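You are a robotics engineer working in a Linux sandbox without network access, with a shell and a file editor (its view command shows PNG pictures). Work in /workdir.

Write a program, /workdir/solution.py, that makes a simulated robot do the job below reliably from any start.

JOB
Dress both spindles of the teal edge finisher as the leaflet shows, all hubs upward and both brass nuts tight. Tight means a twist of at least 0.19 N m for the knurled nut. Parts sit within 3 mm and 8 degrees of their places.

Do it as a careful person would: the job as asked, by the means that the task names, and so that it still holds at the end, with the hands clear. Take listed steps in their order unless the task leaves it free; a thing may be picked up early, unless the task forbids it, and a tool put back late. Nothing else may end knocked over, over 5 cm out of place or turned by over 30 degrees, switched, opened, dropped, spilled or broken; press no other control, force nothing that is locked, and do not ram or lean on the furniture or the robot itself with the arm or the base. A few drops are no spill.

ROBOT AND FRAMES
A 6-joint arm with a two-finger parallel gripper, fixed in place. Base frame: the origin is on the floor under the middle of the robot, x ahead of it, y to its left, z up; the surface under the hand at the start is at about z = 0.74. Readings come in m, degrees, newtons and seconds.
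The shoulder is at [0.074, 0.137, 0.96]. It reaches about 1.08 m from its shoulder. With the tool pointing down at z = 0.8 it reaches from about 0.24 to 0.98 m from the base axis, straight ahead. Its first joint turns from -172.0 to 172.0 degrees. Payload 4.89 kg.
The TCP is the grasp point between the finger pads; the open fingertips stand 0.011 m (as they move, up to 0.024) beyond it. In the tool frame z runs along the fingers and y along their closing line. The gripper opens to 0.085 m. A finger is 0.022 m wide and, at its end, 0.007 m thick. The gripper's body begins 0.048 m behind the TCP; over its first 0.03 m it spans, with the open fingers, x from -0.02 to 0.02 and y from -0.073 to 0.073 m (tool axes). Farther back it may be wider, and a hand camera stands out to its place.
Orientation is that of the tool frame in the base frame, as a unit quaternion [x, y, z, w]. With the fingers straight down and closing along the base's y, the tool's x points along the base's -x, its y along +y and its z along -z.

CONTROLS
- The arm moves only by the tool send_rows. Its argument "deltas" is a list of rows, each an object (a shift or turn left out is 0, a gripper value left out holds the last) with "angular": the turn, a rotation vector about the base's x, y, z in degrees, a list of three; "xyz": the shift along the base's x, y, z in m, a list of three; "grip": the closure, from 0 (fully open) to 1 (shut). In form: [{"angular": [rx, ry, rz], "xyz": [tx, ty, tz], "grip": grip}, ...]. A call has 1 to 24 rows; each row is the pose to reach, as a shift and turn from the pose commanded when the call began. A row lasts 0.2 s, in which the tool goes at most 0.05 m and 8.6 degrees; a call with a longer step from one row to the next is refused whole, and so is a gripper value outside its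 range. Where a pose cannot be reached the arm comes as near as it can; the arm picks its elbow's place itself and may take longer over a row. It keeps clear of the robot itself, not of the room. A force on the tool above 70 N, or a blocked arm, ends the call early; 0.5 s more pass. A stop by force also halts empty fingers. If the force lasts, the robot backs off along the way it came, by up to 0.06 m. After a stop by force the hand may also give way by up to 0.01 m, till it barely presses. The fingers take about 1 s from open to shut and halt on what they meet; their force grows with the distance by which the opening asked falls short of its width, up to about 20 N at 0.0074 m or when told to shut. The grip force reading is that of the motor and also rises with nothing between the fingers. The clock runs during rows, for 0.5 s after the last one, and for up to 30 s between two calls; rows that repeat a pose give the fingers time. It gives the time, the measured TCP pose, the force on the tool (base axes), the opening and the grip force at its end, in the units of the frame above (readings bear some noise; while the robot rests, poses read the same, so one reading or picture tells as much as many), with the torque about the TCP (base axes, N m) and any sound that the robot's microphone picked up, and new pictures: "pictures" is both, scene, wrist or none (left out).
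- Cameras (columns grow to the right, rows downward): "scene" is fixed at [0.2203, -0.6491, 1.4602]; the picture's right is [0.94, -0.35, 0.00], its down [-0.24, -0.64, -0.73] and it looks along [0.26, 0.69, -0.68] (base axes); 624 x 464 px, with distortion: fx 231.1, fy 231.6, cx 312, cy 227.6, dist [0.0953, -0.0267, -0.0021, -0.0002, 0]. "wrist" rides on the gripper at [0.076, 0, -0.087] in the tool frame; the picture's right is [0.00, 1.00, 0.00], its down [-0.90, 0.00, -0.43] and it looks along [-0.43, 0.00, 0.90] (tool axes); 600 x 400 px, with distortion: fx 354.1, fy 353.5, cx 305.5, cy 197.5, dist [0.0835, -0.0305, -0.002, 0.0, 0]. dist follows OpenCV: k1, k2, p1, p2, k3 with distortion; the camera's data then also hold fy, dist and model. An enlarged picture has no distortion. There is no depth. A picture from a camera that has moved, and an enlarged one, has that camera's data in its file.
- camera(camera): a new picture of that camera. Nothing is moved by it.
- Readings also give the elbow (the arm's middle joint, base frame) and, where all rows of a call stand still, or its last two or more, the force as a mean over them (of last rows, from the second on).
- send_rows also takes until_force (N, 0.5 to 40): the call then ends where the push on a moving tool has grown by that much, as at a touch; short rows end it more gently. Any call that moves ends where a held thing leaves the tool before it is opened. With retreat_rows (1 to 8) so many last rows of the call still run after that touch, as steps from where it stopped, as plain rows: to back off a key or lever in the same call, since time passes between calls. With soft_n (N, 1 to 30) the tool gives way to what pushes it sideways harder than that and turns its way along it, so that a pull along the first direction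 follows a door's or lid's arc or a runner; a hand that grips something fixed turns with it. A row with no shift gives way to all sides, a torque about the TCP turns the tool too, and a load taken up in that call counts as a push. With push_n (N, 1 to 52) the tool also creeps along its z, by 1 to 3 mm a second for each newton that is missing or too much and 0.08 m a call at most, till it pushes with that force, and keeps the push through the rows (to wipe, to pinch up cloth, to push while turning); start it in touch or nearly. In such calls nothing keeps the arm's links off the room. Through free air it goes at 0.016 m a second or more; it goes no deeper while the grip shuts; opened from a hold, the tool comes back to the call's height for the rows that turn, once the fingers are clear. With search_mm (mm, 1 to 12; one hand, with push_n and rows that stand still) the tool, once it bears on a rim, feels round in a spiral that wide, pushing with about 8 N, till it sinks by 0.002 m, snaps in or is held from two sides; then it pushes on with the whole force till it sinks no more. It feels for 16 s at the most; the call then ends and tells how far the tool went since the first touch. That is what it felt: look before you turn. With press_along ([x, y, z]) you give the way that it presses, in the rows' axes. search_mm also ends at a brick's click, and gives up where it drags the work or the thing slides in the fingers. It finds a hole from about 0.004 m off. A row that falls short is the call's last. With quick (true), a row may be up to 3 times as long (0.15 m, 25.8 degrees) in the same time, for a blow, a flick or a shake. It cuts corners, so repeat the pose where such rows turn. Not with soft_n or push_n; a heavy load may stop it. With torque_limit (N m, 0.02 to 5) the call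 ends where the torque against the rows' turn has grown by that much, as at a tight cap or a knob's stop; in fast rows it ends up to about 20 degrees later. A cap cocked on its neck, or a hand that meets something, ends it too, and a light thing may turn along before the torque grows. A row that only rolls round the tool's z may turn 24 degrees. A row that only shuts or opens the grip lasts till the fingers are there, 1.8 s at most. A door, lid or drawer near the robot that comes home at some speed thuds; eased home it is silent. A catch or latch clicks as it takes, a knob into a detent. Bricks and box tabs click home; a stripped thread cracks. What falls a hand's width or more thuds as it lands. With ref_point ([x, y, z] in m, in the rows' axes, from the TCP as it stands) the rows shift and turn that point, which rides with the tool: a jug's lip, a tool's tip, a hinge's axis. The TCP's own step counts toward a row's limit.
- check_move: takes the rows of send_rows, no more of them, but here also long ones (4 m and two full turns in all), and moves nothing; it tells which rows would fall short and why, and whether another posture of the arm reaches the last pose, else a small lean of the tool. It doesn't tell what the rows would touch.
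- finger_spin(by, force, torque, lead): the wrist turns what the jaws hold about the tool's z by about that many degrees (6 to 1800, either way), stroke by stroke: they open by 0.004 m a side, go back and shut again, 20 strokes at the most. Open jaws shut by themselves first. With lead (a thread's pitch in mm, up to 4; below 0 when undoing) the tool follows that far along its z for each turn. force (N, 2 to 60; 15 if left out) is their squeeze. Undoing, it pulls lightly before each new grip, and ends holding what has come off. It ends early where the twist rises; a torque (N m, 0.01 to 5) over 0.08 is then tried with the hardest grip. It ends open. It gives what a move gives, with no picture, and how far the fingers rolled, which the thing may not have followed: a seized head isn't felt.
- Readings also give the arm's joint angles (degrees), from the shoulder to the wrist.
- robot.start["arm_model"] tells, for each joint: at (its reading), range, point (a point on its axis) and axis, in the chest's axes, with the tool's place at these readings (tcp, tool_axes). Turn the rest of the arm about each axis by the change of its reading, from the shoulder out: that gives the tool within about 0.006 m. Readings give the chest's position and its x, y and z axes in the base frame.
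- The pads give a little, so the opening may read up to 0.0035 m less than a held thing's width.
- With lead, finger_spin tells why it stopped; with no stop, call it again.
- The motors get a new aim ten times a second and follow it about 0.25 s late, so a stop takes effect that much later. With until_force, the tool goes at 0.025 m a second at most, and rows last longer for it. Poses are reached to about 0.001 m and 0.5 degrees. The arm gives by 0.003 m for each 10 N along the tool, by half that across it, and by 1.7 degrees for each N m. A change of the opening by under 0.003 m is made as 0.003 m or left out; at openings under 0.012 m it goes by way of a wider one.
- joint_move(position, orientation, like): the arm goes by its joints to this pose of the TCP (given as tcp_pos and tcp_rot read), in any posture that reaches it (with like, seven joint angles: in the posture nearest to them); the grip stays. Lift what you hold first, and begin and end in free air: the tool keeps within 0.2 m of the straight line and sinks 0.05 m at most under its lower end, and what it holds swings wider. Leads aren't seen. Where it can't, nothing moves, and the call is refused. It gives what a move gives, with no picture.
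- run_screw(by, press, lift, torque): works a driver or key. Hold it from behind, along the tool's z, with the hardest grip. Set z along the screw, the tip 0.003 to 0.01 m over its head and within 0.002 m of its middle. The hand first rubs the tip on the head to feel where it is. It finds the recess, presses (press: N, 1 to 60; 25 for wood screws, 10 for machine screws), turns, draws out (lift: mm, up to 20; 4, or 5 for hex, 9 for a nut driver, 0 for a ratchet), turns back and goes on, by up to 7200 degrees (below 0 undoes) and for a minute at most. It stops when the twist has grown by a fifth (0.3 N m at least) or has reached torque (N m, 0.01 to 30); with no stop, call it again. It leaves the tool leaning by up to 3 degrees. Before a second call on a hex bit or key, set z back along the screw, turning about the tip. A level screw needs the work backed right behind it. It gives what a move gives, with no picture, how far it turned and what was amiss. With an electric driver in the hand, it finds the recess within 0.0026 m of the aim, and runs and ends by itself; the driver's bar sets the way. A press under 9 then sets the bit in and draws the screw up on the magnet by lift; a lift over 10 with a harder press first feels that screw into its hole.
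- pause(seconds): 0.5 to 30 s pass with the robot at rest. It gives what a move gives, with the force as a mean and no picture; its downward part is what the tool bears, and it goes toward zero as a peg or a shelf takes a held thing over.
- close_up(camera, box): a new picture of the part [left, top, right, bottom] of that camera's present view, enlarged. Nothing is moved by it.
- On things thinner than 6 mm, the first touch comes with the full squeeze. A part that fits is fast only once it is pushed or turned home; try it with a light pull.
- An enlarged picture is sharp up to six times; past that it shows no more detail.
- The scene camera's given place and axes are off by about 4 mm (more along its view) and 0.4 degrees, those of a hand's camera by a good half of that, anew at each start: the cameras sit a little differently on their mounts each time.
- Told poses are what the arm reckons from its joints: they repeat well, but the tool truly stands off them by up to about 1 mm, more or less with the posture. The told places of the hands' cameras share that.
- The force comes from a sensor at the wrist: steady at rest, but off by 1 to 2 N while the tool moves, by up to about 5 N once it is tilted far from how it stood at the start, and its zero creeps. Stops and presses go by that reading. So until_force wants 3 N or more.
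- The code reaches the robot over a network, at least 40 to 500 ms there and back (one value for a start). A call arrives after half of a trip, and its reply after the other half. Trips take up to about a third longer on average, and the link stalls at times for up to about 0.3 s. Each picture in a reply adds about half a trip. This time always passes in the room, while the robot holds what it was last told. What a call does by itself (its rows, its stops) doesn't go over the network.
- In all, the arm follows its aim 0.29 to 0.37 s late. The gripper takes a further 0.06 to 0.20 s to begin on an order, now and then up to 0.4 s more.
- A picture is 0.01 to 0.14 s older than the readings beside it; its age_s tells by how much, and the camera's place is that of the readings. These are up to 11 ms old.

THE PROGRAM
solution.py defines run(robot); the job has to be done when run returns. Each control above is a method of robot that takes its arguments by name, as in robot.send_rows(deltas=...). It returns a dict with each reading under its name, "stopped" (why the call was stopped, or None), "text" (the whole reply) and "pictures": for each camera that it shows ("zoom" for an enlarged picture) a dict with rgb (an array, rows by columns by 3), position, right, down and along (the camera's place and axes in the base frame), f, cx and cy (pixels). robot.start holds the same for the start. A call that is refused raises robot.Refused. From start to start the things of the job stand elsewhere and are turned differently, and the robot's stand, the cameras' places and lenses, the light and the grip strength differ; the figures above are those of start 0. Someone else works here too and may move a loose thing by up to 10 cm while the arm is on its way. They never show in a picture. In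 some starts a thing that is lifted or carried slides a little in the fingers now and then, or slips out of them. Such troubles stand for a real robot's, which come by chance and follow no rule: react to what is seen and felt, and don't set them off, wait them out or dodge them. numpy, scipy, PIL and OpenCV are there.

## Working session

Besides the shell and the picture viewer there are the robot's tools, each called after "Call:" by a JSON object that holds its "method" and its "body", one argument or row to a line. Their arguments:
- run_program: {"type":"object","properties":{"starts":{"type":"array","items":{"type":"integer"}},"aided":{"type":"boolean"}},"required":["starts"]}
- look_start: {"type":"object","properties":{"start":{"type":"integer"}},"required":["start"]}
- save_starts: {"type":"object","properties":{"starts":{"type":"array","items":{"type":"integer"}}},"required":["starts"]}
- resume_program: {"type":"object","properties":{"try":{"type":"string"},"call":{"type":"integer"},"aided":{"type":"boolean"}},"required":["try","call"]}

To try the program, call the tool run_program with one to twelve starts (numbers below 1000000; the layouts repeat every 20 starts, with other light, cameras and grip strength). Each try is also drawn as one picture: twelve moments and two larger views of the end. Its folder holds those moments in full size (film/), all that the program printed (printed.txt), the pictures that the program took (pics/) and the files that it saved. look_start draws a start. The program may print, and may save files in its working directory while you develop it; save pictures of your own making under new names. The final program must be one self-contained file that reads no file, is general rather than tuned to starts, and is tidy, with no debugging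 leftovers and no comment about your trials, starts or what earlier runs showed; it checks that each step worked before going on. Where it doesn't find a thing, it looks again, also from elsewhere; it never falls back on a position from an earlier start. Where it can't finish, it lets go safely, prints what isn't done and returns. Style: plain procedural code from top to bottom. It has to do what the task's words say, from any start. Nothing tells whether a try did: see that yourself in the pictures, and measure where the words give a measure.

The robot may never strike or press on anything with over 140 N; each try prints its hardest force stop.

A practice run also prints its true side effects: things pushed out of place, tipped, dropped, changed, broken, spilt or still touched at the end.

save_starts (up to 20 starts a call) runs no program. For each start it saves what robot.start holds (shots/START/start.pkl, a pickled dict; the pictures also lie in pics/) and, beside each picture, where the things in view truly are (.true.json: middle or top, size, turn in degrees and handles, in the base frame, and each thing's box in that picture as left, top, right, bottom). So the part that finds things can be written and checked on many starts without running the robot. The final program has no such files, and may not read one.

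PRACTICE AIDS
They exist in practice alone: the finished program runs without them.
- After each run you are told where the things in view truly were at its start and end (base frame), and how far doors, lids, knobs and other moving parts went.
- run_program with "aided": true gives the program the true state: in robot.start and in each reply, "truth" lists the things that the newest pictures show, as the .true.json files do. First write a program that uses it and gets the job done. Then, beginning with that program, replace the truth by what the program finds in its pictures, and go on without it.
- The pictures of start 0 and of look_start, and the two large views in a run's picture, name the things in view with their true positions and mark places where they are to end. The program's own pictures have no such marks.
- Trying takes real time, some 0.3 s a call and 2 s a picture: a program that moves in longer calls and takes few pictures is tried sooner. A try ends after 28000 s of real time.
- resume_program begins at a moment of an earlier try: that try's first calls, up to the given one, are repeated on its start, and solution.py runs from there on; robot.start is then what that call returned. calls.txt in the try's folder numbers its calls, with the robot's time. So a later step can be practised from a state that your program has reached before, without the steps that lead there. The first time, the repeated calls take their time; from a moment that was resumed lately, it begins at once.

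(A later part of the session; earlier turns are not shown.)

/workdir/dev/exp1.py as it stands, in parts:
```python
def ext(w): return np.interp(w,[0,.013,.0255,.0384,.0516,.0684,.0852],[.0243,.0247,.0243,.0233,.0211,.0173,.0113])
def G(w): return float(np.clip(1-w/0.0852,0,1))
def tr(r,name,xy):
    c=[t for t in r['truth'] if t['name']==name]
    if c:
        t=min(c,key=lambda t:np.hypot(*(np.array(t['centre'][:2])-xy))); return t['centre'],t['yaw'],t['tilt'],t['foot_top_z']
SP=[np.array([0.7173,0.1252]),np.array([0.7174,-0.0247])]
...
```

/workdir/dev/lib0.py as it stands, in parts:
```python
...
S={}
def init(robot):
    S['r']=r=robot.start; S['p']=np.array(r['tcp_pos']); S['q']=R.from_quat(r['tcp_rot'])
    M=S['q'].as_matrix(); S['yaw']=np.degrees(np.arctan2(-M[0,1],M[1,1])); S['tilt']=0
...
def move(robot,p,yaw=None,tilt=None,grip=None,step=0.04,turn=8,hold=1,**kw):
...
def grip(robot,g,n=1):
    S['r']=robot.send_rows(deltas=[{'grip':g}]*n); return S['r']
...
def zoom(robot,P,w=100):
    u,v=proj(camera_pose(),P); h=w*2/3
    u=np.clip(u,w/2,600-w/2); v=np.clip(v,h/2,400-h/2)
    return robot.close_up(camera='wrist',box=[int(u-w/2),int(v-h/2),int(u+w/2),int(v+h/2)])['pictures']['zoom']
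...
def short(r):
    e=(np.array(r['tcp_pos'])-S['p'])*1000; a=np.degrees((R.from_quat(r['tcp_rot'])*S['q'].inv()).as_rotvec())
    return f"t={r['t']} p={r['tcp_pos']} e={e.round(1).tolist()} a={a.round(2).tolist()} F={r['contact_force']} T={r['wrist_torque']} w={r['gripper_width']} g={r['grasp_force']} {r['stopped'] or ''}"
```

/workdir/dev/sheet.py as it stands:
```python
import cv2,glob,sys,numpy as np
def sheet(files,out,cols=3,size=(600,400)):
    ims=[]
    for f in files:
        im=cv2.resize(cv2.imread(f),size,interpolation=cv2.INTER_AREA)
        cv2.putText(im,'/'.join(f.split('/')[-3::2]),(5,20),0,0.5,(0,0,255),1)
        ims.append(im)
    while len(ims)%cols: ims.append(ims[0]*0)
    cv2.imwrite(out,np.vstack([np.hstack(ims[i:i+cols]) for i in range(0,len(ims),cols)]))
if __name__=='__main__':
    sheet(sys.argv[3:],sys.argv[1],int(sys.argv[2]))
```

Call:
{"method": "run_program", "body": {
  "starts": [0],
  "aided": true
}}

```text
start 0: the program ran to its end; ended at 169 s after 110 calls; force stops 0; side effects: none; picture: runs/008_start0/film.png
truly, at the start (base frame, m): steel flange middle [0.669, 0.329, 0.747], turned 99.0 degrees; bristle wheel middle [0.793, 0.29, 0.755], turned 97.0 degrees; grooved burnisher middle [0.508, 0.22, 0.754], turned -126.0 degrees; steel flange middle [0.862, 0.05, 0.747], turned 63.0 degrees; cotton wheel middle [0.509, -0.079, 0.754], turned 144.0 degrees; felt wheel middle [0.64, -0.257, 0.753], turned 19.0 degrees; spacer middle [0.839, -0.142, 0.746], turned -151.0 degrees; knurled nut middle [0.774, 0.468, 0.748], turned -72.0 degrees; knurled nut middle [0.57, 0.051, 0.748], turned 68.0 degrees
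truly, at the end (base frame, m): bristle wheel middle [0.717, 0.125, 0.831], turned 90.0 degrees; grooved burnisher middle [0.717, 0.124, 0.86], turned -150.0 degrees; cotton wheel middle [0.717, -0.025, 0.83], turned 150.0 degrees; felt wheel middle [0.717, -0.025, 0.857], turned 30.0 degrees; spacer middle [0.717, -0.025, 0.876], turned -150.0 degrees; knurled nut middle [0.774, 0.468, 0.748], turned -72.0 degrees; knurled nut middle [0.57, 0.051, 0.748], turned 68.0 degrees
8, 0.7759] e=[0.0, 0.0, 0.0] a=[0.1, -0.13, 0.09] F=[0.3, -1.0, 0.8] T=[0.15, 0.01, 0.01] w=0.0447 g=0.1 stopped in row 12: the force on the tool changed by as much as was asked; the commanded pose now lies on the row's line, as far along as the tool got tip height 0.0137
grip t=135.4 p=[0.6402, -0.2568, 0.779] e=[0.2, 0.2, 0.4] a=[0.22, -0.14, 0.09] F=[0.0, -1.3, 0.0] T=[0.23, 0.0, 0.01] w=0.036 g=19.7 
lift t=137.3 p=[0.64, -0.2566, 0.95] e=[0.0, 0.4, 0.0] a=[0.1, -0.13, 0.09] F=[0.5, -0.8, -1.0] T=[0.16, 0.06, -0.01] w=0.036 g=19.8 
over t=139.6 p=[0.7174, -0.0243, 0.9498] e=[0.0, 0.4, -0.2] a=[0.34, 0.0, -0.23] F=[-0.2, -1.4, 0.2] T=[0.22, -0.02, -0.02] w=0.036 g=19.8 
down t=146.6 p=[0.717, -0.0245, 0.8825] e=[0.0, 0.0, 0.0] a=[0.34, 0.0, -0.23] F=[-0.8, -1.1, 0.8] T=[0.2, -0.1, 0.02] w=0.036 g=19.7 stopped in row 3: the force on the tool changed by as much as was asked; the commanded pose now lies on the row's line, as far along as the tool got bottom z 0.8439
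([0.717, -0.025, 0.857], 30.0, 0, [0.844, 0.87])
open t=148.0 p=[0.7171, -0.0245, 0.8826] e=[0.1, 0.0, 0.1] a=[0.34, 0.0, -0.23] F=[-0.8, -1.4, 0.7] T=[0.23, -0.11, 0.03] w=0.0477 g=0.0 
([0.717, -0.025, 0.857], 30.0, 0, [0.844, 0.87])
===== spacer
touch t=156.0 p=[0.8395, -0.1423, 0.7631] e=[0.0, 0.0, 0.0] a=[0.23, -0.23, 0.31] F=[0.1, -0.8, 1.8] T=[0.16, 0.01, 0.01] w=0.036 g=0.0 stopped in row 11: the force on the tool changed by as much as was asked; the commanded pose now lies on the row's line, as far along as the tool got tip height -0.0004
grip t=158.3 p=[0.8386, -0.142, 0.7654] e=[-0.4, 0.0, 0.0] a=[0.23, -0.35, -0.15] F=[-0.1, -0.4, 0.9] T=[0.1, -0.01, 0.0] w=0.0261 g=20.2 
lift t=160.2 p=[0.8386, -0.142, 0.9502] e=[-0.4, 0.0, 0.2] a=[0.23, -0.23, -0.15] F=[0.4, -1.2, -0.2] T=[0.2, 0.06, -0.01] w=0.0261 g=19.3 
over t=162.1 p=[0.7174, -0.0244, 0.9501] e=[0.0, 0.3, 0.1] a=[-0.11, -0.23, 0.11] F=[0.2, -1.2, -0.2] T=[0.2, 0.03, -0.02] w=0.0261 g=19.4 
down t=166.5 p=[0.7172, -0.0245, 0.8953] e=[0.0, 0.0, 0.0] a=[-0.11, -0.23, 0.11] F=[-0.1, -0.9, 1.1] T=[0.15, -0.02, 0.0] w=0.0261 g=19.5 stopped in row 13: the force on the tool changed by as much as was asked; the commanded pose now lies on the row's line, as far along as the tool got bottom z 0.8699
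([0.717, -0.025, 0.876], -150.0, 0, [0.87, 0.882])
open t=167.9 p=[0.7172, -0.0244, 0.8953] e=[0.0, 0.1, 0.0] a=[-0.11, -0.23, 0.11] F=[-0.2, -0.9, 0.4] T=[0.15, -0.01, 0.0] w=0.0375 g=0.0 
([0.717, -0.025, 0.876], -150.0, 0, [0.87, 0.882])
```

```bash
cd /workdir; sed 's/stopped in row \([0-9]*\).*tool got/STOP\1/' runs/008_start0/printed.txt | cut -c1-220; python3 dev/sheet.py dev/a.png 3 runs/008_start0/pics/*zoom.png  $(ls runs/008_start0/pics/*wrist.png | sed -n '2,6p')
```

```text
===== steel flange
touch t=7.2 p=[0.6689, 0.329, 0.7669] e=[0.0, 0.0, 0.0] a=[0.13, -0.22, 0.06] F=[0.5, -1.0, 0.7] T=[0.16, 0.07, 0.0] w=0.0375 g=0.0 STOP10 tip height 0.0035
grip t=9.6 p=[0.6687, 0.3289, 0.7691] e=[-0.3, -0.1, -0.0] a=[0.02, -0.23, 0.06] F=[0.2, -1.1, 0.6] T=[0.16, 0.04, 0.0] w=0.0279 g=20.5 
lift t=11.4 p=[0.6684, 0.3289, 0.9503] e=[-0.6, -0.1, 0.3] a=[0.02, -0.23, 0.06] F=[-0.7, -1.1, -1.0] T=[0.18, -0.11, -0.01] w=0.0279 g=19.5 
over t=13.7 p=[0.7172, 0.1252, 0.9499] e=[-0.1, 0.0, -0.1] a=[0.23, 0.11, -0.11] F=[-0.1, -0.8, -0.5] T=[0.11, -0.01, -0.03] w=0.0279 g=19.8 
down t=22.8 p=[0.7167, 0.1255, 0.841] e=[0.0, 0.0, 0.0] a=[0.11, -0.23, -0.11] F=[-1.2, -0.5, 1.4] T=[0.1, -0.14, 0.0] w=0.0279 g=19.9 STOP13 bottom z 0.8119
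([0.717, 0.125, 0.819], 90.0, 0, [0.812, 0.826])
open t=24.2 p=[0.7167, 0.1255, 0.841] e=[0.0, 0.0, 0.0] a=[0.11, -0.23, -0.11] F=[-0.9, -0.3, 0.9] T=[0.08, -0.13, -0.02] w=0.0399 g=0.0 
([0.717, 0.125, 0.809], 90.0, 0, [0.802, 0.816])
===== steel flange
touch t=32.2 p=[0.8625, 0.0492, 0.7672] e=[0.0, 0.0, 0.0] a=[-0.16, -0.2, -0.18] F=[-0.9, -1.8, 1.2] T=[0.28, -0.13, -0.01] w=0.0372 g=0.2 STOP11 tip height 0.0038
grip t=34.6 p=[0.862, 0.0505, 0.7693] e=[0.0, 0.5, -0.1] a=[-0.16, -0.2, -0.18] F=[-0.2, -1.3, 0.0] T=[0.2, -0.04, 0.0] w=0.0279 g=19.8 
lift t=36.5 p=[0.8617, 0.0506, 0.9502] e=[-0.3, 0.6, 0.2] a=[-0.16, -0.2, -0.18] F=[0.0, -0.6, -0.9] T=[0.11, 0.01, -0.04] w=0.0279 g=19.9 
over t=38.4 p=[0.7171, -0.0234, 0.9496] e=[-0.3, 1.3, -0.4] a=[-0.23, -0.23, -0.11] F=[0.8, -0.9, -0.2] T=[0.16, 0.1, -0.01] w=0.0279 g=19.6 
down t=46.9 p=[0.7175, -0.0243, 0.8489] e=[0.0, 0.0, 0.0] a=[-0.23, -0.23, -0.11] F=[-0.6, -0.5, 1.3] T=[0.15, -0.02, 0.0] w=0.0279 g=20.0 STOP10 bottom z 0.8195
([0.717, -0.025, 0.827], 90.0, 0, [0.82, 0.834])
open t=48.2 p=[0.7175, -0.0244, 0.8489] e=[0.0, -0.1, 0.0] a=[-0.23, -0.23, -0.11] F=[-0.2, -0.7, 1.2] T=[0.13, -0.03, 0.0] w=0.0399 g=0.1 
([0.717, -0.025, 0.809], 90.0, 0, [0.802, 0.816])
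===== bristle wheel
touch t=57.5 p=[0.7931, 0.2902, 0.78] e=[0.0, 0.0, 0.0] a=[0.11, 0.12, -0.12] F=[-0.2, -0.6, 1.0] T=[0.13, -0.06, 0.0] w=0.0459 g=0.1 STOP12 tip height 0.018
grip t=59.9 p=[0.7931, 0.29, 0.7831] e=[0.1, 0.0, 0.2] a=[0.11, 0.12, -0.12] F=[0.6, -1.0, 0.6] T=[0.14, 0.08, -0.01] w=0.036 g=19.8 
lift t=61.8 p=[0.7926, 0.29, 0.9495] e=[-0.4, 0.0, -0.5] a=[0.11, 0.12, -0.12] F=[0.1, -1.2, -0.3] T=[0.19, 0.02, -0.03] w=0.036 g=19.2 
over t=63.7 p=[0.717, 0.1249, 0.9494] e=[-0.3, -0.3, -0.6] a=[0.23, -0.11, 0.0] F=[0.2, -0.9, -0.3] T=[0.15, 0.05, -0.03] w=0.036 g=19.8 
down t=72.5 p=[0.7169, 0.1255, 0.8587] e=[0.0, 0.0, 0.0] a=[0.23, -0.23, 0.0] F=[-0.3, -0.6, 1.0] T=[0.12, -0.06, -0.01] w=0.036 g=20.5 STOP11 bottom z 0.8158
([0.717, 0.125, 0.831], 90.0, 0, [0.816, 0.846])
open t=73.9 p=[0.7169, 0.1254, 0.8587] e=[0.0, -0.1, 0.0] a=[0.23, -0.11, 0.0] F=[-0.4, -0.9, 0.8] T=[0.15, -0.05, -0.01] w=0.048 g=0.0 
([0.717, 0.125, 0.831], 90.0, 0, [0.816, 0.846])
===== grooved burnisher
touch t=84.1 p=[0.5085, 0.2201, 0.7601] e=[0.5, 0.1, 0.1] a=[-0.14, 0.09, -0.1] F=[0.1, -0.3, 1.1] T=[0.06, 0.02, 0.0] w=0.0579 g=0.0  tip height 0.0004
grip t=87.2 p=[0.5082, 0.2201, 0.774] e=[0.2, 0.1, 0.3] a=[-0.14, 0.09, -0.1] F=[0.3, -1.5, 0.9] T=[0.24, 0.03, -0.02] w=0.048 g=19.7 
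lift t=89.0 p=[0.5077, 0.2202, 0.9506] e=[-0.3, 0.2, 0.6] a=[-0.14, 0.09, -0.1] F=[0.4, -1.0, -0.3] T=[0.17, 0.06, -0.04] w=0.048 g=20.1 
over t=91.1 p=[0.7177, 0.1249, 0.9503] e=[0.4, -0.3, 0.3] a=[-0.11, -0.11, 0.0] F=[-0.7, -0.8, 0.3] T=[0.12, -0.09, 0.0] w=0.048 g=19.9 
down t=97.1 p=[0.7175, 0.125, 0.8801] e=[0.0, 0.0, 0.0] a=[-0.11, -0.11, 0.0] F=[-0.5, -1.1, 0.5] T=[0.19, -0.07, -0.01] w=0.048 g=19.9 STOP20 bottom z 0.8464
([0.717, 0.124, 0.86], -150.0, 0, [0.846, 0.874])
open t=98.5 p=[0.7175, 0.1249, 0.8801] e=[0.0, -0.1, 0.0] a=[-0.11, -0.11, 0.0] F=[-0.4, -1.2, 0.1] T=[0.2, -0.05, -0.01] w=0.0597 g=0.1 
([0.717, 0.124, 0.86], -150.0, 0, [0.846, 0.874])
===== cotton wheel
touch t=107.2 p=[0.5087, -0.0796, 0.7776] e=[0.0, 0.0, 0.0] a=[0.11, -0.12, -0.19] F=[-0.1, -1.4, 0.8] T=[0.22, -0.02, -0.01] w=0.0459 g=0.1 STOP12 tip height 0.0155
grip t=109.5 p=[0.5091, -0.0784, 0.781] e=[0.1, 0.6, 0.5] a=[-0.01, -0.11, -0.19] F=[-0.2, -1.4, 0.4] T=[0.19, -0.02, -0.02] w=0.036 g=19.8 
lift t=111.4 p=[0.5089, -0.0781, 0.9502] e=[-0.1, 0.9, 0.2] a=[0.11, -0.12, -0.19] F=[-0.5, -1.4, -0.9] T=[0.24, -0.06, -0.02] w=0.036 g=19.9 
over t=113.5 p=[0.7177, -0.0241, 0.9498] e=[0.3, 0.6, -0.2] a=[0.23, 0.11, -0.23] F=[-0.3, -0.8, 0.1] T=[0.12, -0.05, -0.01] w=0.036 g=19.7 
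down t=122.3 p=[0.7174, -0.0244, 0.8569] e=[0.0, 0.0, 0.0] a=[0.23, 0.11, -0.23] F=[-0.2, -0.6, 1.1] T=[0.11, -0.05, 0.0] w=0.036 g=20.0 STOP11 bottom z 0.8164
([0.717, -0.025, 0.83], 150.0, 0, [0.816, 0.844])
open t=123.7 p=[0.7174, -0.0244, 0.8569] e=[0.0, 0.0, 0.0] a=[0.23, 0.11, -0.23] F=[-0.1, -0.7, 0.7] T=[0.12, -0.01, 0.0] w=0.048 g=0.0 
([0.717, -0.025, 0.83], 150.0, 0, [0.816, 0.844])
===== felt wheel
touch t=132.3 p=[0.6401, -0.2568, 0.7759] e=[0.0, 0.0, 0.0] a=[0.1, -0.13, 0.09] F=[0.3, -1.0, 0.8] T=[0.15, 0.01, 0.01] w=0.0447 g=0.1 STOP12 tip height 0.0137
grip t=135.4 p=[0.6402, -0.2568, 0.779] e=[0.2, 0.2, 0.4] a=[0.22, -0.14, 0.09] F=[0.0, -1.3, 0.0] T=[0.23, 0.0, 0.01] w=0.036 g=19.7 
lift t=137.3 p=[0.64, -0.2566, 0.95] e=[0.0, 0.4, 0.0] a=[0.1, -0.13, 0.09] F=[0.5, -0.8, -1.0] T=[0.16, 0.06, -0.01] w=0.036 g=19.8 
over t=139.6 p=[0.7174, -0.0243, 0.9498] e=[0.0, 0.4, -0.2] a=[0.34, 0.0, -0.23] F=[-0.2, -1.4, 0.2] T=[0.22, -0.02, -0.02] w=0.036 g=19.8 
down t=146.6 p=[0.717, -0.0245, 0.8825] e=[0.0, 0.0, 0.0] a=[0.34, 0.0, -0.23] F=[-0.8, -1.1, 0.8] T=[0.2, -0.1, 0.02] w=0.036 g=19.7 STOP3 bottom z 0.8439
([0.717, -0.025, 0.857], 30.0, 0, [0.844, 0.87])
open t=148.0 p=[0.7171, -0.0245, 0.8826] e=[0.1, 0.0, 0.1] a=[0.34, 0.0, -0.23] F=[-0.8, -1.4, 0.7] T=[0.23, -0.11, 0.03] w=0.0477 g=0.0 
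([0.717, -0.025, 0.857], 30.0, 0, [0.844, 0.87])
===== spacer
touch t=156.0 p=[0.8395, -0.1423, 0.7631] e=[0.0, 0.0, 0.0] a=[0.23, -0.23, 0.31] F=[0.1, -0.8, 1.8] T=[0.16, 0.01, 0.01] w=0.036 g=0.0 STOP11 tip height -0.0004
grip t=158.3 p=[0.8386, -0.142, 0.7654] e=[-0.4, 0.0, 0.0] a=[0.23, -0.35, -0.15] F=[-0.1, -0.4, 0.9] T=[0.1, -0.01, 0.0] w=0.0261 g=20.2 
lift t=160.2 p=[0.8386, -0.142, 0.9502] e=[-0.4, 0.0, 0.2] a=[0.23, -0.23, -0.15] F=[0.4, -1.2, -0.2] T=[0.2, 0.06, -0.01] w=0.0261 g=19.3 
over t=162.1 p=[0.7174, -0.0244, 0.9501] e=[0.0, 0.3, 0.1] a=[-0.11, -0.23, 0.11] F=[0.2, -1.2, -0.2] T=[0.2, 0.03, -0.02] w=0.0261 g=19.4 
down t=166.5 p=[0.7172, -0.0245, 0.8953] e=[0.0, 0.0, 0.0] a=[-0.11, -0.23, 0.11] F=[-0.1, -0.9, 1.1] T=[0.15, -0.02, 0.0] w=0.0261 g=19.5 STOP13 bottom z 0.8699
([0.717, -0.025, 0.876], -150.0, 0, [0.87, 0.882])
open t=167.9 p=[0.7172, -0.0244, 0.8953] e=[0.0, 0.1, 0.0] a=[-0.11, -0.23, 0.11] F=[-0.2, -0.9, 0.4] T=[0.15, -0.01, 0.0] w=0.0375 g=0.0 
([0.717, -0.025, 0.876], -150.0, 0, [0.87, 0.882])
```

View /workdir/dev/a.png

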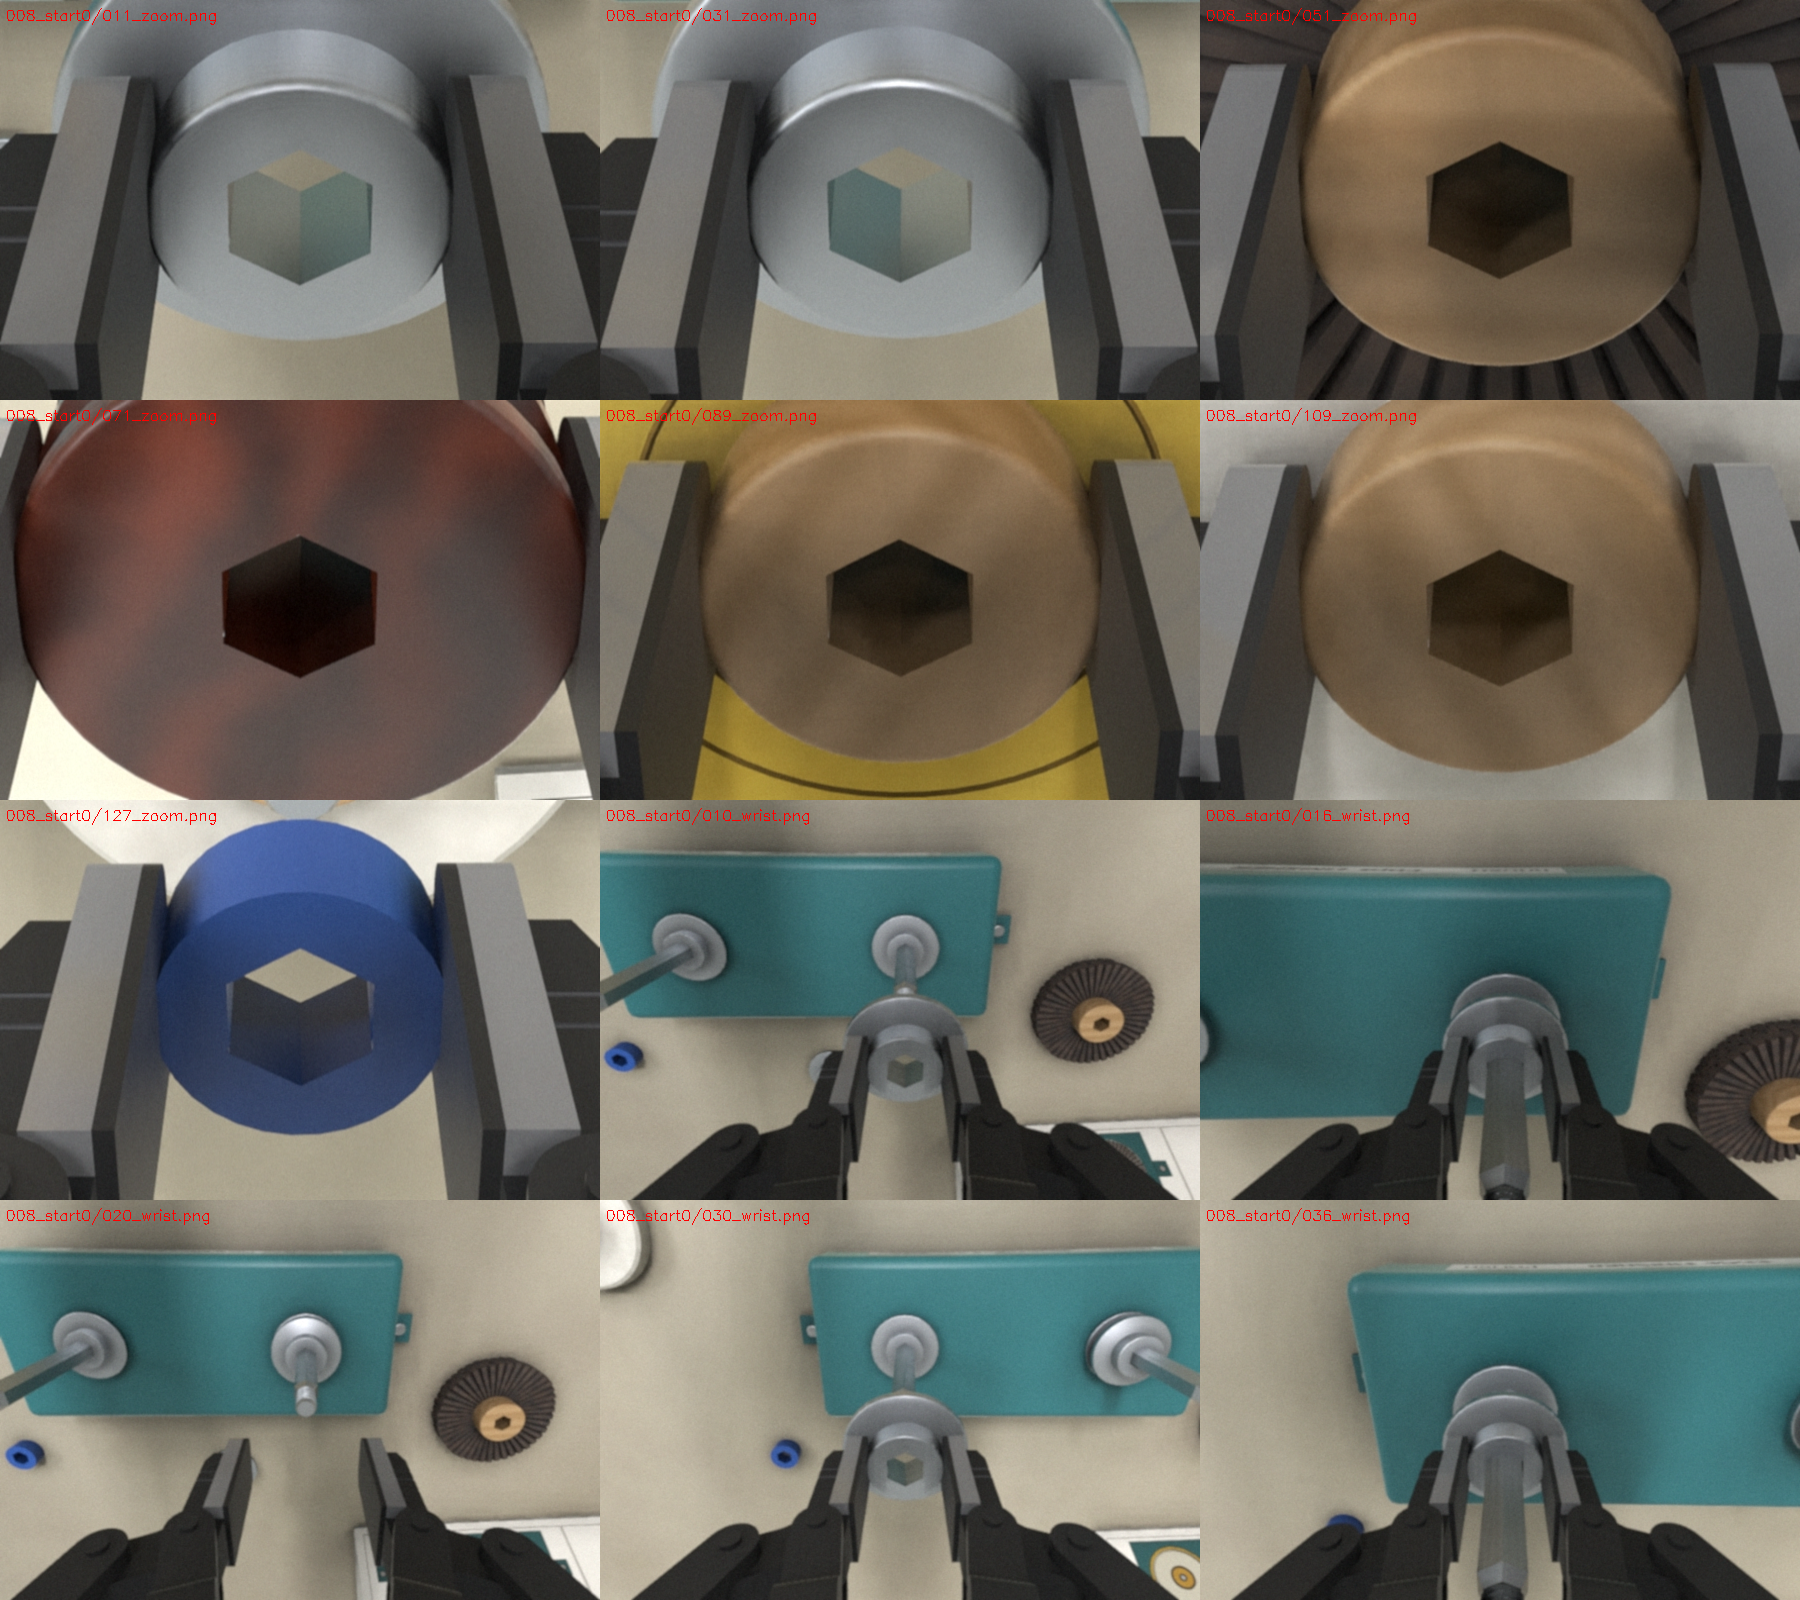

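```bash
cd /workdir; tail -3 runs/008_start0/calls.txt; sed -n '1,/^SP=/p' dev/exp1.py > dev/exph.py; cat > dev/exp2.py <<'E'
def txt(r): return ' | '.join(l for l in r['text'].split('\n') if not l.startswith(('joint','elbow','chest')))
def run(robot):
    init(robot)
    for xy,k,top in (([0.57,0.051],0,0.889),([0.774,0.468],1,0.897)):
        name='knurled nut'
        move(robot,[*xy,0.96],0,grip=G(0.05))
        move(robot,[*xy,0.743+ext(0.034)])
        r=grip(robot,1.0); print('grip',short(r))
        r=move(robot,[*xy,0.95]); print('lift',short(r))
        r=move(robot,[*SP[k],0.95],0); print('over',short(r))
        off=0.003+ext(0.034)
        zoom(robot,np.array(r['tcp_pos'])-[0,0,off-0.016],150)
        move(robot,[*SP[k],top+0.006+off])
        r=move(robot,[*SP[k],top-0.012+off],step=0.001,until_force=4); print('down',short(r),'bottom z',round(r['tcp_pos'][2]-off,4))
        r=robot.camera(camera='wrist'); print(tr(r,name,SP[k]))
        for i in range(10):
            r=robot.finger_spin(by=360 if i<2 else 1080,lead=1.5,torque=0.25,force=20); S['r']=r; print(txt(r))
            r2=robot.camera(camera='wrist'); print(tr(r2,name,SP[k]))
            if tr(r2,name,SP[k])[3][0]<top-0.0145: break
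        init2=np.array(r['tcp_pos']); S['p']=init2; S['q']=R.from_quat(r['tcp_rot']); M=S['q'].as_matrix(); S['yaw']=np.degrees(np.arctan2(-M[0,1],M[1,1]))
        move(robot,[*SP[k],0.96])
E
cat dev/lib0.py dev/exph.py dev/exp2.py > solution.py
```

```text
108 167.9 s send_rows
109 169.2 s send_rows
110 169.2 s camera
```

Call:
{"method": "resume_program", "body": {
  "try": "runs/008_start0",
  "call": 110,
  "aided": true
}}

```text
start 0: the program ran to its end; ended at 635 s after 48 calls; force stops 0; side effects: none; picture: runs/009_start0/film.png
truly, at the start (base frame, m): steel flange middle [0.669, 0.329, 0.747], turned 99.0 degrees; bristle wheel middle [0.793, 0.29, 0.755], turned 97.0 degrees; grooved burnisher middle [0.508, 0.22, 0.754], turned -126.0 degrees; steel flange middle [0.862, 0.05, 0.747], turned 63.0 degrees; cotton wheel middle [0.509, -0.079, 0.754], turned 144.0 degrees; felt wheel middle [0.64, -0.257, 0.753], turned 19.0 degrees; spacer middle [0.839, -0.142, 0.746], turned -151.0 degrees; knurled nut middle [0.774, 0.468, 0.748], turned -72.0 degrees; knurled nut middle [0.57, 0.051, 0.748], turned 68.0 degrees
truly, at the end (base frame, m): bristle wheel middle [0.717, 0.125, 0.831], turned 90.0 degrees; grooved burnisher middle [0.717, 0.124, 0.86], turned -150.0 degrees; cotton wheel middle [0.717, -0.025, 0.83], turned 150.0 degrees; felt wheel middle [0.717, -0.025, 0.857], turned 30.0 degrees; spacer middle [0.717, -0.025, 0.876], turned -150.0 degrees; knurled nut middle [0.717, -0.025, 0.891], turned -65.0 degrees; knurled nut middle [0.717, 0.125, 0.882], turned 77.0 degrees
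e: [0.28, 0.12, 0.0] | gripper_width: 0.0513 | grasp_force: 0.0 | fingers rolled: 361.0 | strokes: 5 | stopped: the twist at the wrist rose to the torque asked for
([0.717, -0.025, 0.891], -65.0, 0, [0.883, 0.899])
t: 567.3 | tcp_pos: [0.7167, -0.0246, 0.9119] | tcp_rot: [0.021, 1.0, -0.002, 0.001] | contact_force: [0.3, -0.8, 0.4] | mean force: [0.4, -0.83, 0.57] | wrist_torque: [0.15, 0.05, -0.01] | gripper_width: 0.0516 | grasp_force: 0.0 | fingers rolled: 0.0 | strokes: 2 | stopped: the twist at the wrist rose to the torque asked for
([0.717, -0.025, 0.891], -65.0, 0, [0.883, 0.899])
t: 580.9 | tcp_pos: [0.7168, -0.0246, 0.9121] | tcp_rot: [0.145, 0.989, -0.001, 0.001] | contact_force: [0.9, -1.2, 1.0] | mean force: [1.01, -1.36, 0.94] | wrist_torque: [0.19, 0.15, 0.0] | gripper_width: 0.0513 | grasp_force: 0.0 | fingers rolled: 0.0 | strokes: 2 | stopped: the twist at the wrist rose to the torque asked for
([0.717, -0.025, 0.891], -65.0, 0, [0.883, 0.899])
t: 594.8 | tcp_pos: [0.7169, -0.0247, 0.9123] | tcp_rot: [0.261, 0.965, -0.001, 0.0] | contact_force: [0.0, -0.9, 0.8] | mean force: [0.15, -0.93, 0.83] | wrist_torque: [0.14, 0.01, -0.01] | gripper_width: 0.0513 | grasp_force: 0.1 | fingers rolled: 11.0 | strokes: 2 | stopped: the twist at the wrist rose to the torque asked for
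([0.717, -0.025, 0.891], -65.0, 0, [0.883, 0.899])
t: 607.8 | tcp_pos: [0.7171, -0.0246, 0.9125] | tcp_rot: [0.285, 0.959, -0.001, 0.0] | contact_force: [0.1, -0.8, 0.6] | mean force: [0.08, -0.82, 0.55] | wrist_torque: [0.15, 0.02, -0.01] | gripper_width: 0.0513 | grasp_force: 0.0 | fingers rolled: 0.0 | strokes: 2 | stopped: the twist at the wrist rose to the torque asked for
([0.717, -0.025, 0.891], -65.0, 0, [0.883, 0.899])
t: 621.0 | tcp_pos: [0.7171, -0.0247, 0.9127] | tcp_rot: [0.394, 0.919, -0.001, 0.0] | contact_force: [1.0, -0.8, 1.3] | mean force: [1.05, -0.88, 1.12] | wrist_torque: [0.15, 0.14, 0.01] | gripper_width: 0.0513 | grasp_force: 0.2 | fingers rolled: 1.0 | strokes: 2 | stopped: the twist at the wrist rose to the torque asked for
([0.717, -0.025, 0.891], -65.0, 0, [0.883, 0.899])
t: 633.9 | tcp_pos: [0.7171, -0.0248, 0.9128] | tcp_rot: [0.411, 0.912, -0.001, 0.0] | contact_force: [0.5, -1.1, 1.1] | mean force: [0.51, -1.21, 1.16] | wrist_torque: [0.18, 0.08, -0.01] | gripper_width: 0.0513 | grasp_force: 0.1 | fingers rolled: 0.0 | strokes: 2 | stopped: the twist at the wrist rose to the torque asked for
([0.717, -0.025, 0.891], -65.0, 0, [0.883, 0.899])
```

```bash
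cd /workdir; sed 's/stopped in row \([0-9]*\).*tool got/STOP\1/' runs/009_start0/printed.txt | cut -c1-420 | head -22;  python3 dev/sheet.py dev/a.png 3 runs/009_start0/pics/*zoom.png  $(ls runs/009_start0/pics/*wrist.png | sed -n '2,5p')
```

```text
grip t=174.6 p=[0.5699, 0.0511, 0.7665] e=[-0.1, 0.1, -0.1] a=[0.11, 0.34, 0.11] F=[0.0, -1.1, 1.2] T=[0.17, -0.01, -0.01] w=0.0336 g=19.4 
lift t=176.5 p=[0.5702, 0.051, 0.95] e=[0.2, 0.0, 0.0] a=[0.11, 0.34, 0.11] F=[0.2, -0.5, -0.7] T=[0.09, 0.03, -0.02] w=0.0336 g=19.5 
over t=178.3 p=[0.7178, 0.1252, 0.9499] e=[0.5, 0.0, -0.1] a=[0.11, 0.34, 0.11] F=[-0.5, -1.1, -0.7] T=[0.16, -0.09, -0.03] w=0.0336 g=20.0 
down t=182.9 p=[0.7173, 0.1253, 0.9102] e=[0.0, 0.0, 0.0] a=[0.11, 0.34, 0.11] F=[0.3, -1.0, 0.7] T=[0.21, 0.08, 0.0] w=0.0336 g=19.0 STOP14 bottom z 0.8836
([0.717, 0.125, 0.891], 68.0, 0, [0.883, 0.899])
t: 213.2 | tcp_pos: [0.717, 0.125, 0.909] | tcp_rot: [0.001, 1.0, 0.002, -0.005] | contact_force: [0.4, -0.9, -0.1] | mean force: [0.53, -1.0, 0.09] | wrist_torque: [0.16, 0.06, -0.01] | gripper_width: 0.0513 | grasp_force: 0.1 | fingers rolled: 360.0 | strokes: 4
([0.717, 0.125, 0.89], 68.0, 0, [0.882, 0.898])
t: 243.9 | tcp_pos: [0.7167, 0.1251, 0.9075] | tcp_rot: [-0.004, 1.0, -0.001, -0.006] | contact_force: [0.3, -1.0, 1.1] | mean force: [0.34, -1.08, 1.01] | wrist_torque: [0.17, 0.04, 0.0] | gripper_width: 0.0513 | grasp_force: 0.1 | fingers rolled: 360.0 | strokes: 4
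([0.717, 0.125, 0.888], 68.0, 0, [0.88, 0.896])
t: 310.6 | tcp_pos: [0.717, 0.125, 0.9045] | tcp_rot: [0.964, 0.265, -0.007, -0.01] | contact_force: [0.2, -1.1, 1.2] | mean force: [0.04, -1.14, 1.15] | wrist_torque: [0.18, 0.02, -0.01] | gripper_width: 0.0513 | grasp_force: 0.1 | fingers rolled: 1050.0 | strokes: 7
([0.717, 0.125, 0.884], 99.0, 0, [0.876, 0.892])
t: 359.5 | tcp_pos: [0.7172, 0.1249, 0.9035] | tcp_rot: [0.056, 0.998, 0.005, -0.011] | contact_force: [-0.1, -1.8, 1.1] | mean force: [0.04, -1.64, 1.01] | wrist_torque: [0.28, 0.0, -0.02] | gripper_width: 0.0513 | grasp_force: 0.2 | fingers rolled: 392.0 | strokes: 5 | stopped: the twist at the wrist rose to the torque asked for
([0.717, 0.125, 0.882], 77.0, 0, [0.874, 0.89])
grip t=367.1 p=[0.7741, 0.4684, 0.7667] e=[0.1, 0.4, 0.1] a=[-0.11, 0.0, 0.11] F=[0.4, -1.4, 1.1] T=[0.25, 0.1, 0.0] w=0.0339 g=20.0 
lift t=369.0 p=[0.7741, 0.4675, 0.95] e=[0.1, -0.5, 0.0] a=[-0.11, 0.0, 0.11] F=[0.7, -1.6, -0.5] T=[0.25, 0.11, -0.01] w=0.0339 g=20.1 
over t=372.5 p=[0.7171, -0.0244, 0.9504] e=[-0.3, 0.3, 0.4] a=[0.0, -0.11, 0.11] F=[0.8, -1.2, -0.4] T=[0.19, 0.13, -0.02] w=0.0339 g=19.9 
down t=377.0 p=[0.7172, -0.0246, 0.9183] e=[0.0, 0.0, 0.0] a=[0.0, -0.11, 0.11] F=[0.2, -1.7, 1.0] T=[0.26, 0.05, -0.01] w=0.0339 g=20.3 STOP14 bottom z 0.8917
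([0.717, -0.025, 0.899], -72.0, 0, [0.891, 0.908])
t: 407.5 | tcp_pos: [0.717, -0.0247, 0.9167] | tcp_rot: [-0.002, 1.0, -0.002, -0.001] | contact_force: [0.5, -1.3, 0.7] | mean force: [0.43, -1.26, 0.64] | wrist_torque: [0.21, 0.08, -0.01] | gripper_width: 0.0513 | grasp_force: 0.1 | fingers rolled: 360.0 | strokes: 4
([0.717, -0.025, 0.898], -71.0, 0, [0.89, 0.906])
t: 438.2 | tcp_pos: [0.7161, -0.0245, 0.916] | tcp_rot: [-0.002, 1.0, -0.004, 0.002] | contact_force: [0.4, -2.1, 0.2] | mean force: [0.43, -2.14, 0.3] | wrist_torque: [0.34, 0.04, 0.01] | gripper_width: 0.0513 | grasp_force: 0.0 | fingers rolled: 360.0 | strokes: 4
([0.717, -0.025, 0.897], -70.0, 0, [0.889, 0.905])
```

View /workdir/runs/009_start0/film.png

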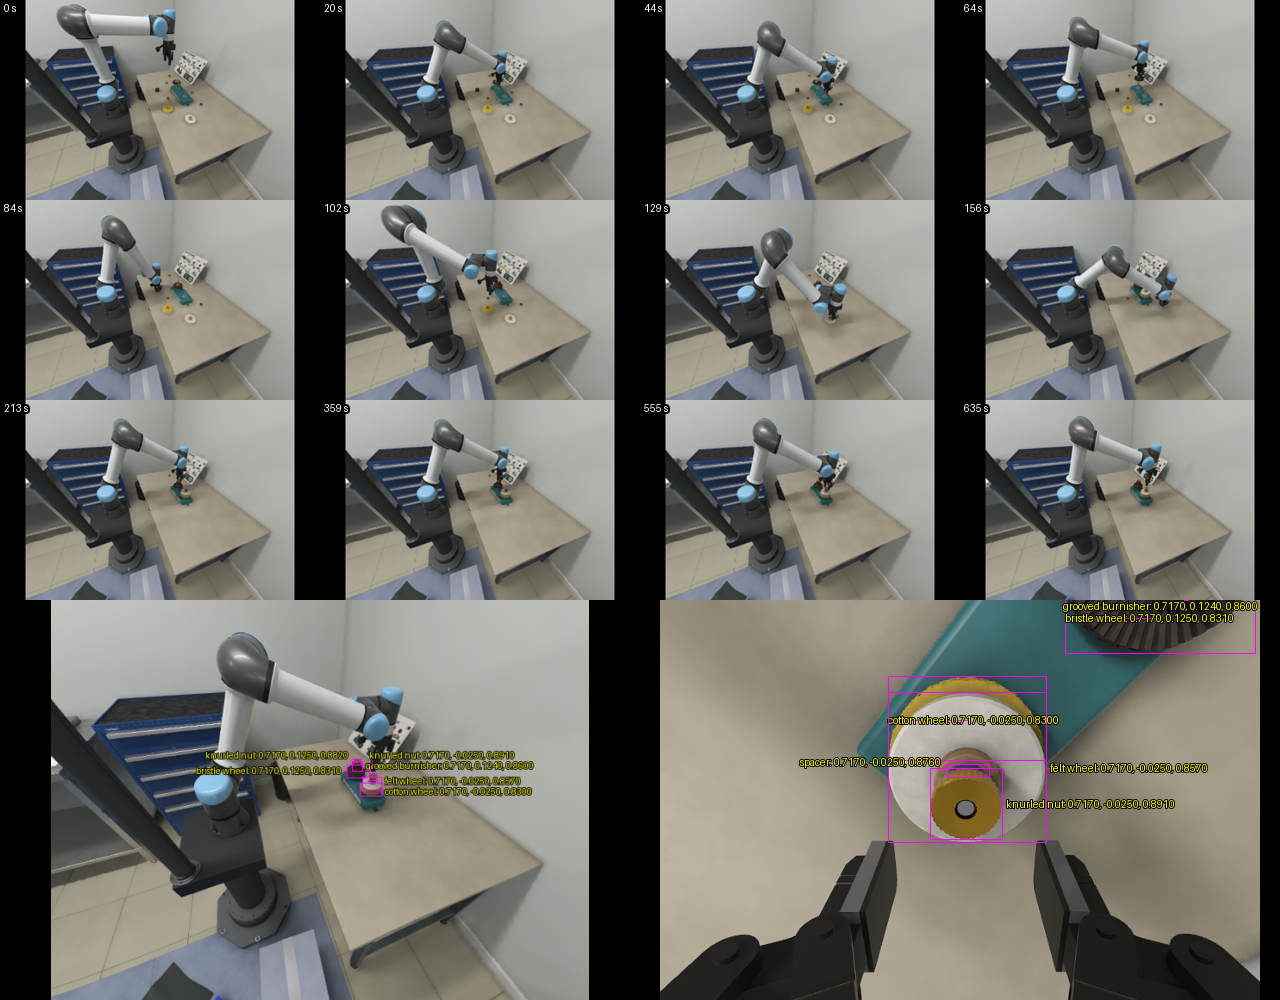

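```bash
cd /workdir; sed -n '108,135p' runs/009_start0/calls.txt | tr '\n' ';'; tail -2 runs/009_start0/calls.txt; cat > dev/exp3.py <<'E'
def txt(r): return ' | '.join(l for l in r['text'].split('\n') if not l.startswith(('joint','elbow','chest')))
def run(robot):
    init(robot)
    name='knurled nut'
    for k,z in ((0,0.8745),):
        move(robot,[*SP[k],0.96],0,grip=G(0.05))
        move(robot,[*SP[k],z+0.003+ext(0.034)])
        r=robot.camera(camera='wrist'); print(tr(r,name,SP[k]))
        r=grip(robot,1.0); print('grip',short(r))
        for i in range(1,16):
            r=move(robot,S['p'],-1.0*i); print(i,short(r),r.get('sound'))
            if i%3==0: print(tr(robot.camera(camera='wrist'),name,SP[k]))
            if abs(r['wrist_torque'][2])>0.5: break
        y=S['yaw']
        for i in range(1,25):
            r=move(robot,S['p'],y+1.0*i); print(-i,short(r))
            if i%4==0: print(tr(robot.camera(camera='wrist'),name,SP[k]))
        r=move(robot,S['p'],S['yaw']-60,turn=1.5,torque_limit=0.25); print(txt(r))
        print(tr(robot.camera(camera='wrist'),name,SP[k]))
        r=grip(robot,G(0.05)); print('open',short(r))
E
cat dev/lib0.py dev/exph.py dev/exp3.py > solution.py
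```

```text
108 167.9 s send_rows;109 169.2 s send_rows;110 169.2 s camera;111 171.2 s send_rows;112 173.1 s send_rows;113 174.6 s send_rows;114 176.5 s send_rows;115 178.3 s send_rows;116 178.4 s close_up;117 179.5 s send_rows;118 182.9 s send_rows;119 182.9 s camera;120 213.2 s finger_spin;121 213.2 s camera;122 243.9 s finger_spin;123 244.0 s camera;124 310.6 s finger_spin;125 310.7 s camera;126 359.5 s finger_spin;127 359.5 s camera;128 360.9 s send_rows;129 363.7 s send_rows;130 365.6 s send_rows;131 367.1 s send_rows;132 369.0 s send_rows;133 372.5 s send_rows;134 372.5 s close_up;135 373.6 s send_rows;157 634.0 s camera
158 635.3 s send_rows
```

Call:
{"method": "resume_program", "body": {
  "try": "runs/009_start0",
  "call": 128,
  "aided": true
}}

```text
start 0: the program ran to its end; ended at 412 s after 57 calls; force stops 0; side effects: none; picture: runs/010_start0/film.png
truly, at the start (base frame, m): steel flange middle [0.669, 0.329, 0.747], turned 99.0 degrees; bristle wheel middle [0.793, 0.29, 0.755], turned 97.0 degrees; grooved burnisher middle [0.508, 0.22, 0.754], turned -126.0 degrees; steel flange middle [0.862, 0.05, 0.747], turned 63.0 degrees; cotton wheel middle [0.509, -0.079, 0.754], turned 144.0 degrees; felt wheel middle [0.64, -0.257, 0.753], turned 19.0 degrees; spacer middle [0.839, -0.142, 0.746], turned -151.0 degrees; knurled nut middle [0.774, 0.468, 0.748], turned -72.0 degrees; knurled nut middle [0.57, 0.051, 0.748], turned 68.0 degrees
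truly, at the end (base frame, m): bristle wheel middle [0.717, 0.125, 0.831], turned 90.0 degrees; grooved burnisher middle [0.717, 0.124, 0.86], turned -150.0 degrees; cotton wheel middle [0.717, -0.025, 0.83], turned 150.0 degrees; felt wheel middle [0.717, -0.025, 0.857], turned 30.0 degrees; spacer middle [0.717, -0.025, 0.876], turned -150.0 degrees; knurled nut middle [0.774, 0.468, 0.748], turned -72.0 degrees; knurled nut middle [0.717, 0.125, 0.882], turned 81.0 degrees; leaflet middle [1.017, 0.394, 0.873], turned -85.0 degrees
.28, 0.07, -0.29] w=0.0336 g=19.7 
-12 t=394.7 p=[0.7175, 0.1252, 0.9016] e=[0.2, 0.0, 0.5] a=[-0.23, 0.12, -0.44] F=[0.4, -1.6, 0.5] T=[0.23, 0.06, -0.3] w=0.0339 g=20.0 
([0.717, 0.125, 0.882], 76.0, 0, [0.874, 0.89])
-13 t=395.8 p=[0.7175, 0.1252, 0.9016] e=[0.2, 0.0, 0.5] a=[-0.23, 0.12, -0.41] F=[0.7, -0.8, 0.7] T=[0.17, 0.07, -0.32] w=0.0339 g=19.4 
-14 t=396.9 p=[0.7175, 0.1252, 0.9016] e=[0.2, 0.0, 0.5] a=[-0.23, 0.0, -0.26] F=[0.4, -1.0, 1.0] T=[0.23, 0.05, -0.31] w=0.0339 g=19.9 
-15 t=398.0 p=[0.7175, 0.1253, 0.9016] e=[0.2, 0.1, 0.5] a=[-0.23, 0.0, -0.23] F=[-0.2, -1.2, 0.9] T=[0.21, -0.01, -0.29] w=0.0339 g=19.3 
-16 t=399.1 p=[0.7175, 0.1253, 0.9016] e=[0.2, 0.1, 0.5] a=[-0.23, -0.0, -0.66] F=[-0.1, -1.2, 0.8] T=[0.26, 0.0, -0.29] w=0.0339 g=19.6 
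([0.717, 0.125, 0.882], 78.0, 0, [0.874, 0.89])
-17 t=400.3 p=[0.7175, 0.1253, 0.9016] e=[0.2, 0.1, 0.5] a=[-0.23, -0.0, -0.62] F=[-0.3, -0.7, 0.9] T=[0.19, -0.03, -0.26] w=0.0339 g=19.2 
-18 t=401.4 p=[0.7175, 0.1253, 0.9016] e=[0.2, 0.1, 0.5] a=[-0.23, -0.01, -0.59] F=[0.2, -1.0, 0.8] T=[0.2, 0.03, -0.25] w=0.0339 g=19.9 
-19 t=402.5 p=[0.7175, 0.1253, 0.9016] e=[0.2, 0.1, 0.5] a=[-0.34, -0.13, -0.33] F=[0.0, -1.1, 0.9] T=[0.23, 0.0, -0.24] w=0.0339 g=19.4 
-20 t=403.6 p=[0.7176, 0.1253, 0.9016] e=[0.3, 0.1, 0.5] a=[-0.24, 0.33, -0.19] F=[0.4, -1.1, 1.0] T=[0.2, 0.08, -0.21] w=0.0339 g=20.0 
([0.717, 0.125, 0.882], 83.0, 0, [0.874, 0.89])
-21 t=404.7 p=[0.7176, 0.1253, 0.9016] e=[0.3, 0.1, 0.5] a=[-0.25, 0.33, -0.38] F=[1.0, -1.1, 0.9] T=[0.22, 0.16, -0.24] w=0.0339 g=19.6 
-22 t=405.8 p=[0.7176, 0.1253, 0.9016] e=[0.3, 0.1, 0.5] a=[-0.25, 0.33, -0.23] F=[0.9, -1.5, 0.8] T=[0.28, 0.16, -0.19] w=0.0339 g=19.9 
-23 t=406.9 p=[0.7176, 0.1253, 0.9016] e=[0.3, 0.1, 0.5] a=[-0.14, 0.33, -0.32] F=[0.3, -1.4, 0.9] T=[0.26, 0.06, -0.19] w=0.0339 g=19.9 
-24 t=408.0 p=[0.7176, 0.1254, 0.9016] e=[0.3, 0.2, 0.5] a=[-0.13, 0.22, -0.28] F=[0.3, -1.1, 1.0] T=[0.2, 0.08, -0.17] w=0.0339 g=20.1 
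([0.717, 0.125, 0.882], 86.0, 0, [0.874, 0.89])
t: 411.1 | tcp_pos: [0.7177, 0.1252, 0.9016] | tcp_rot: [0.017, 1.0, 0.0, -0.003] | contact_force: [0.2, -1.2, 0.5] | wrist_torque: [0.22, 0.03, -0.07] | gripper_width: 0.0336 | grasp_force: 20.0 | stopped in row 9: the torque grew by the amount asked; the commanded pose is now the measured one
([0.717, 0.125, 0.882], 81.0, 0, [0.874, 0.89])
open t=412.5 p=[0.7177, 0.1252, 0.9016] e=[0.0, 0.0, 0.0] a=[0.06, 0.34, 19.05] F=[0.4, -1.1, 0.5] T=[0.19, 0.05, 0.01] w=0.0501 g=0.0
```

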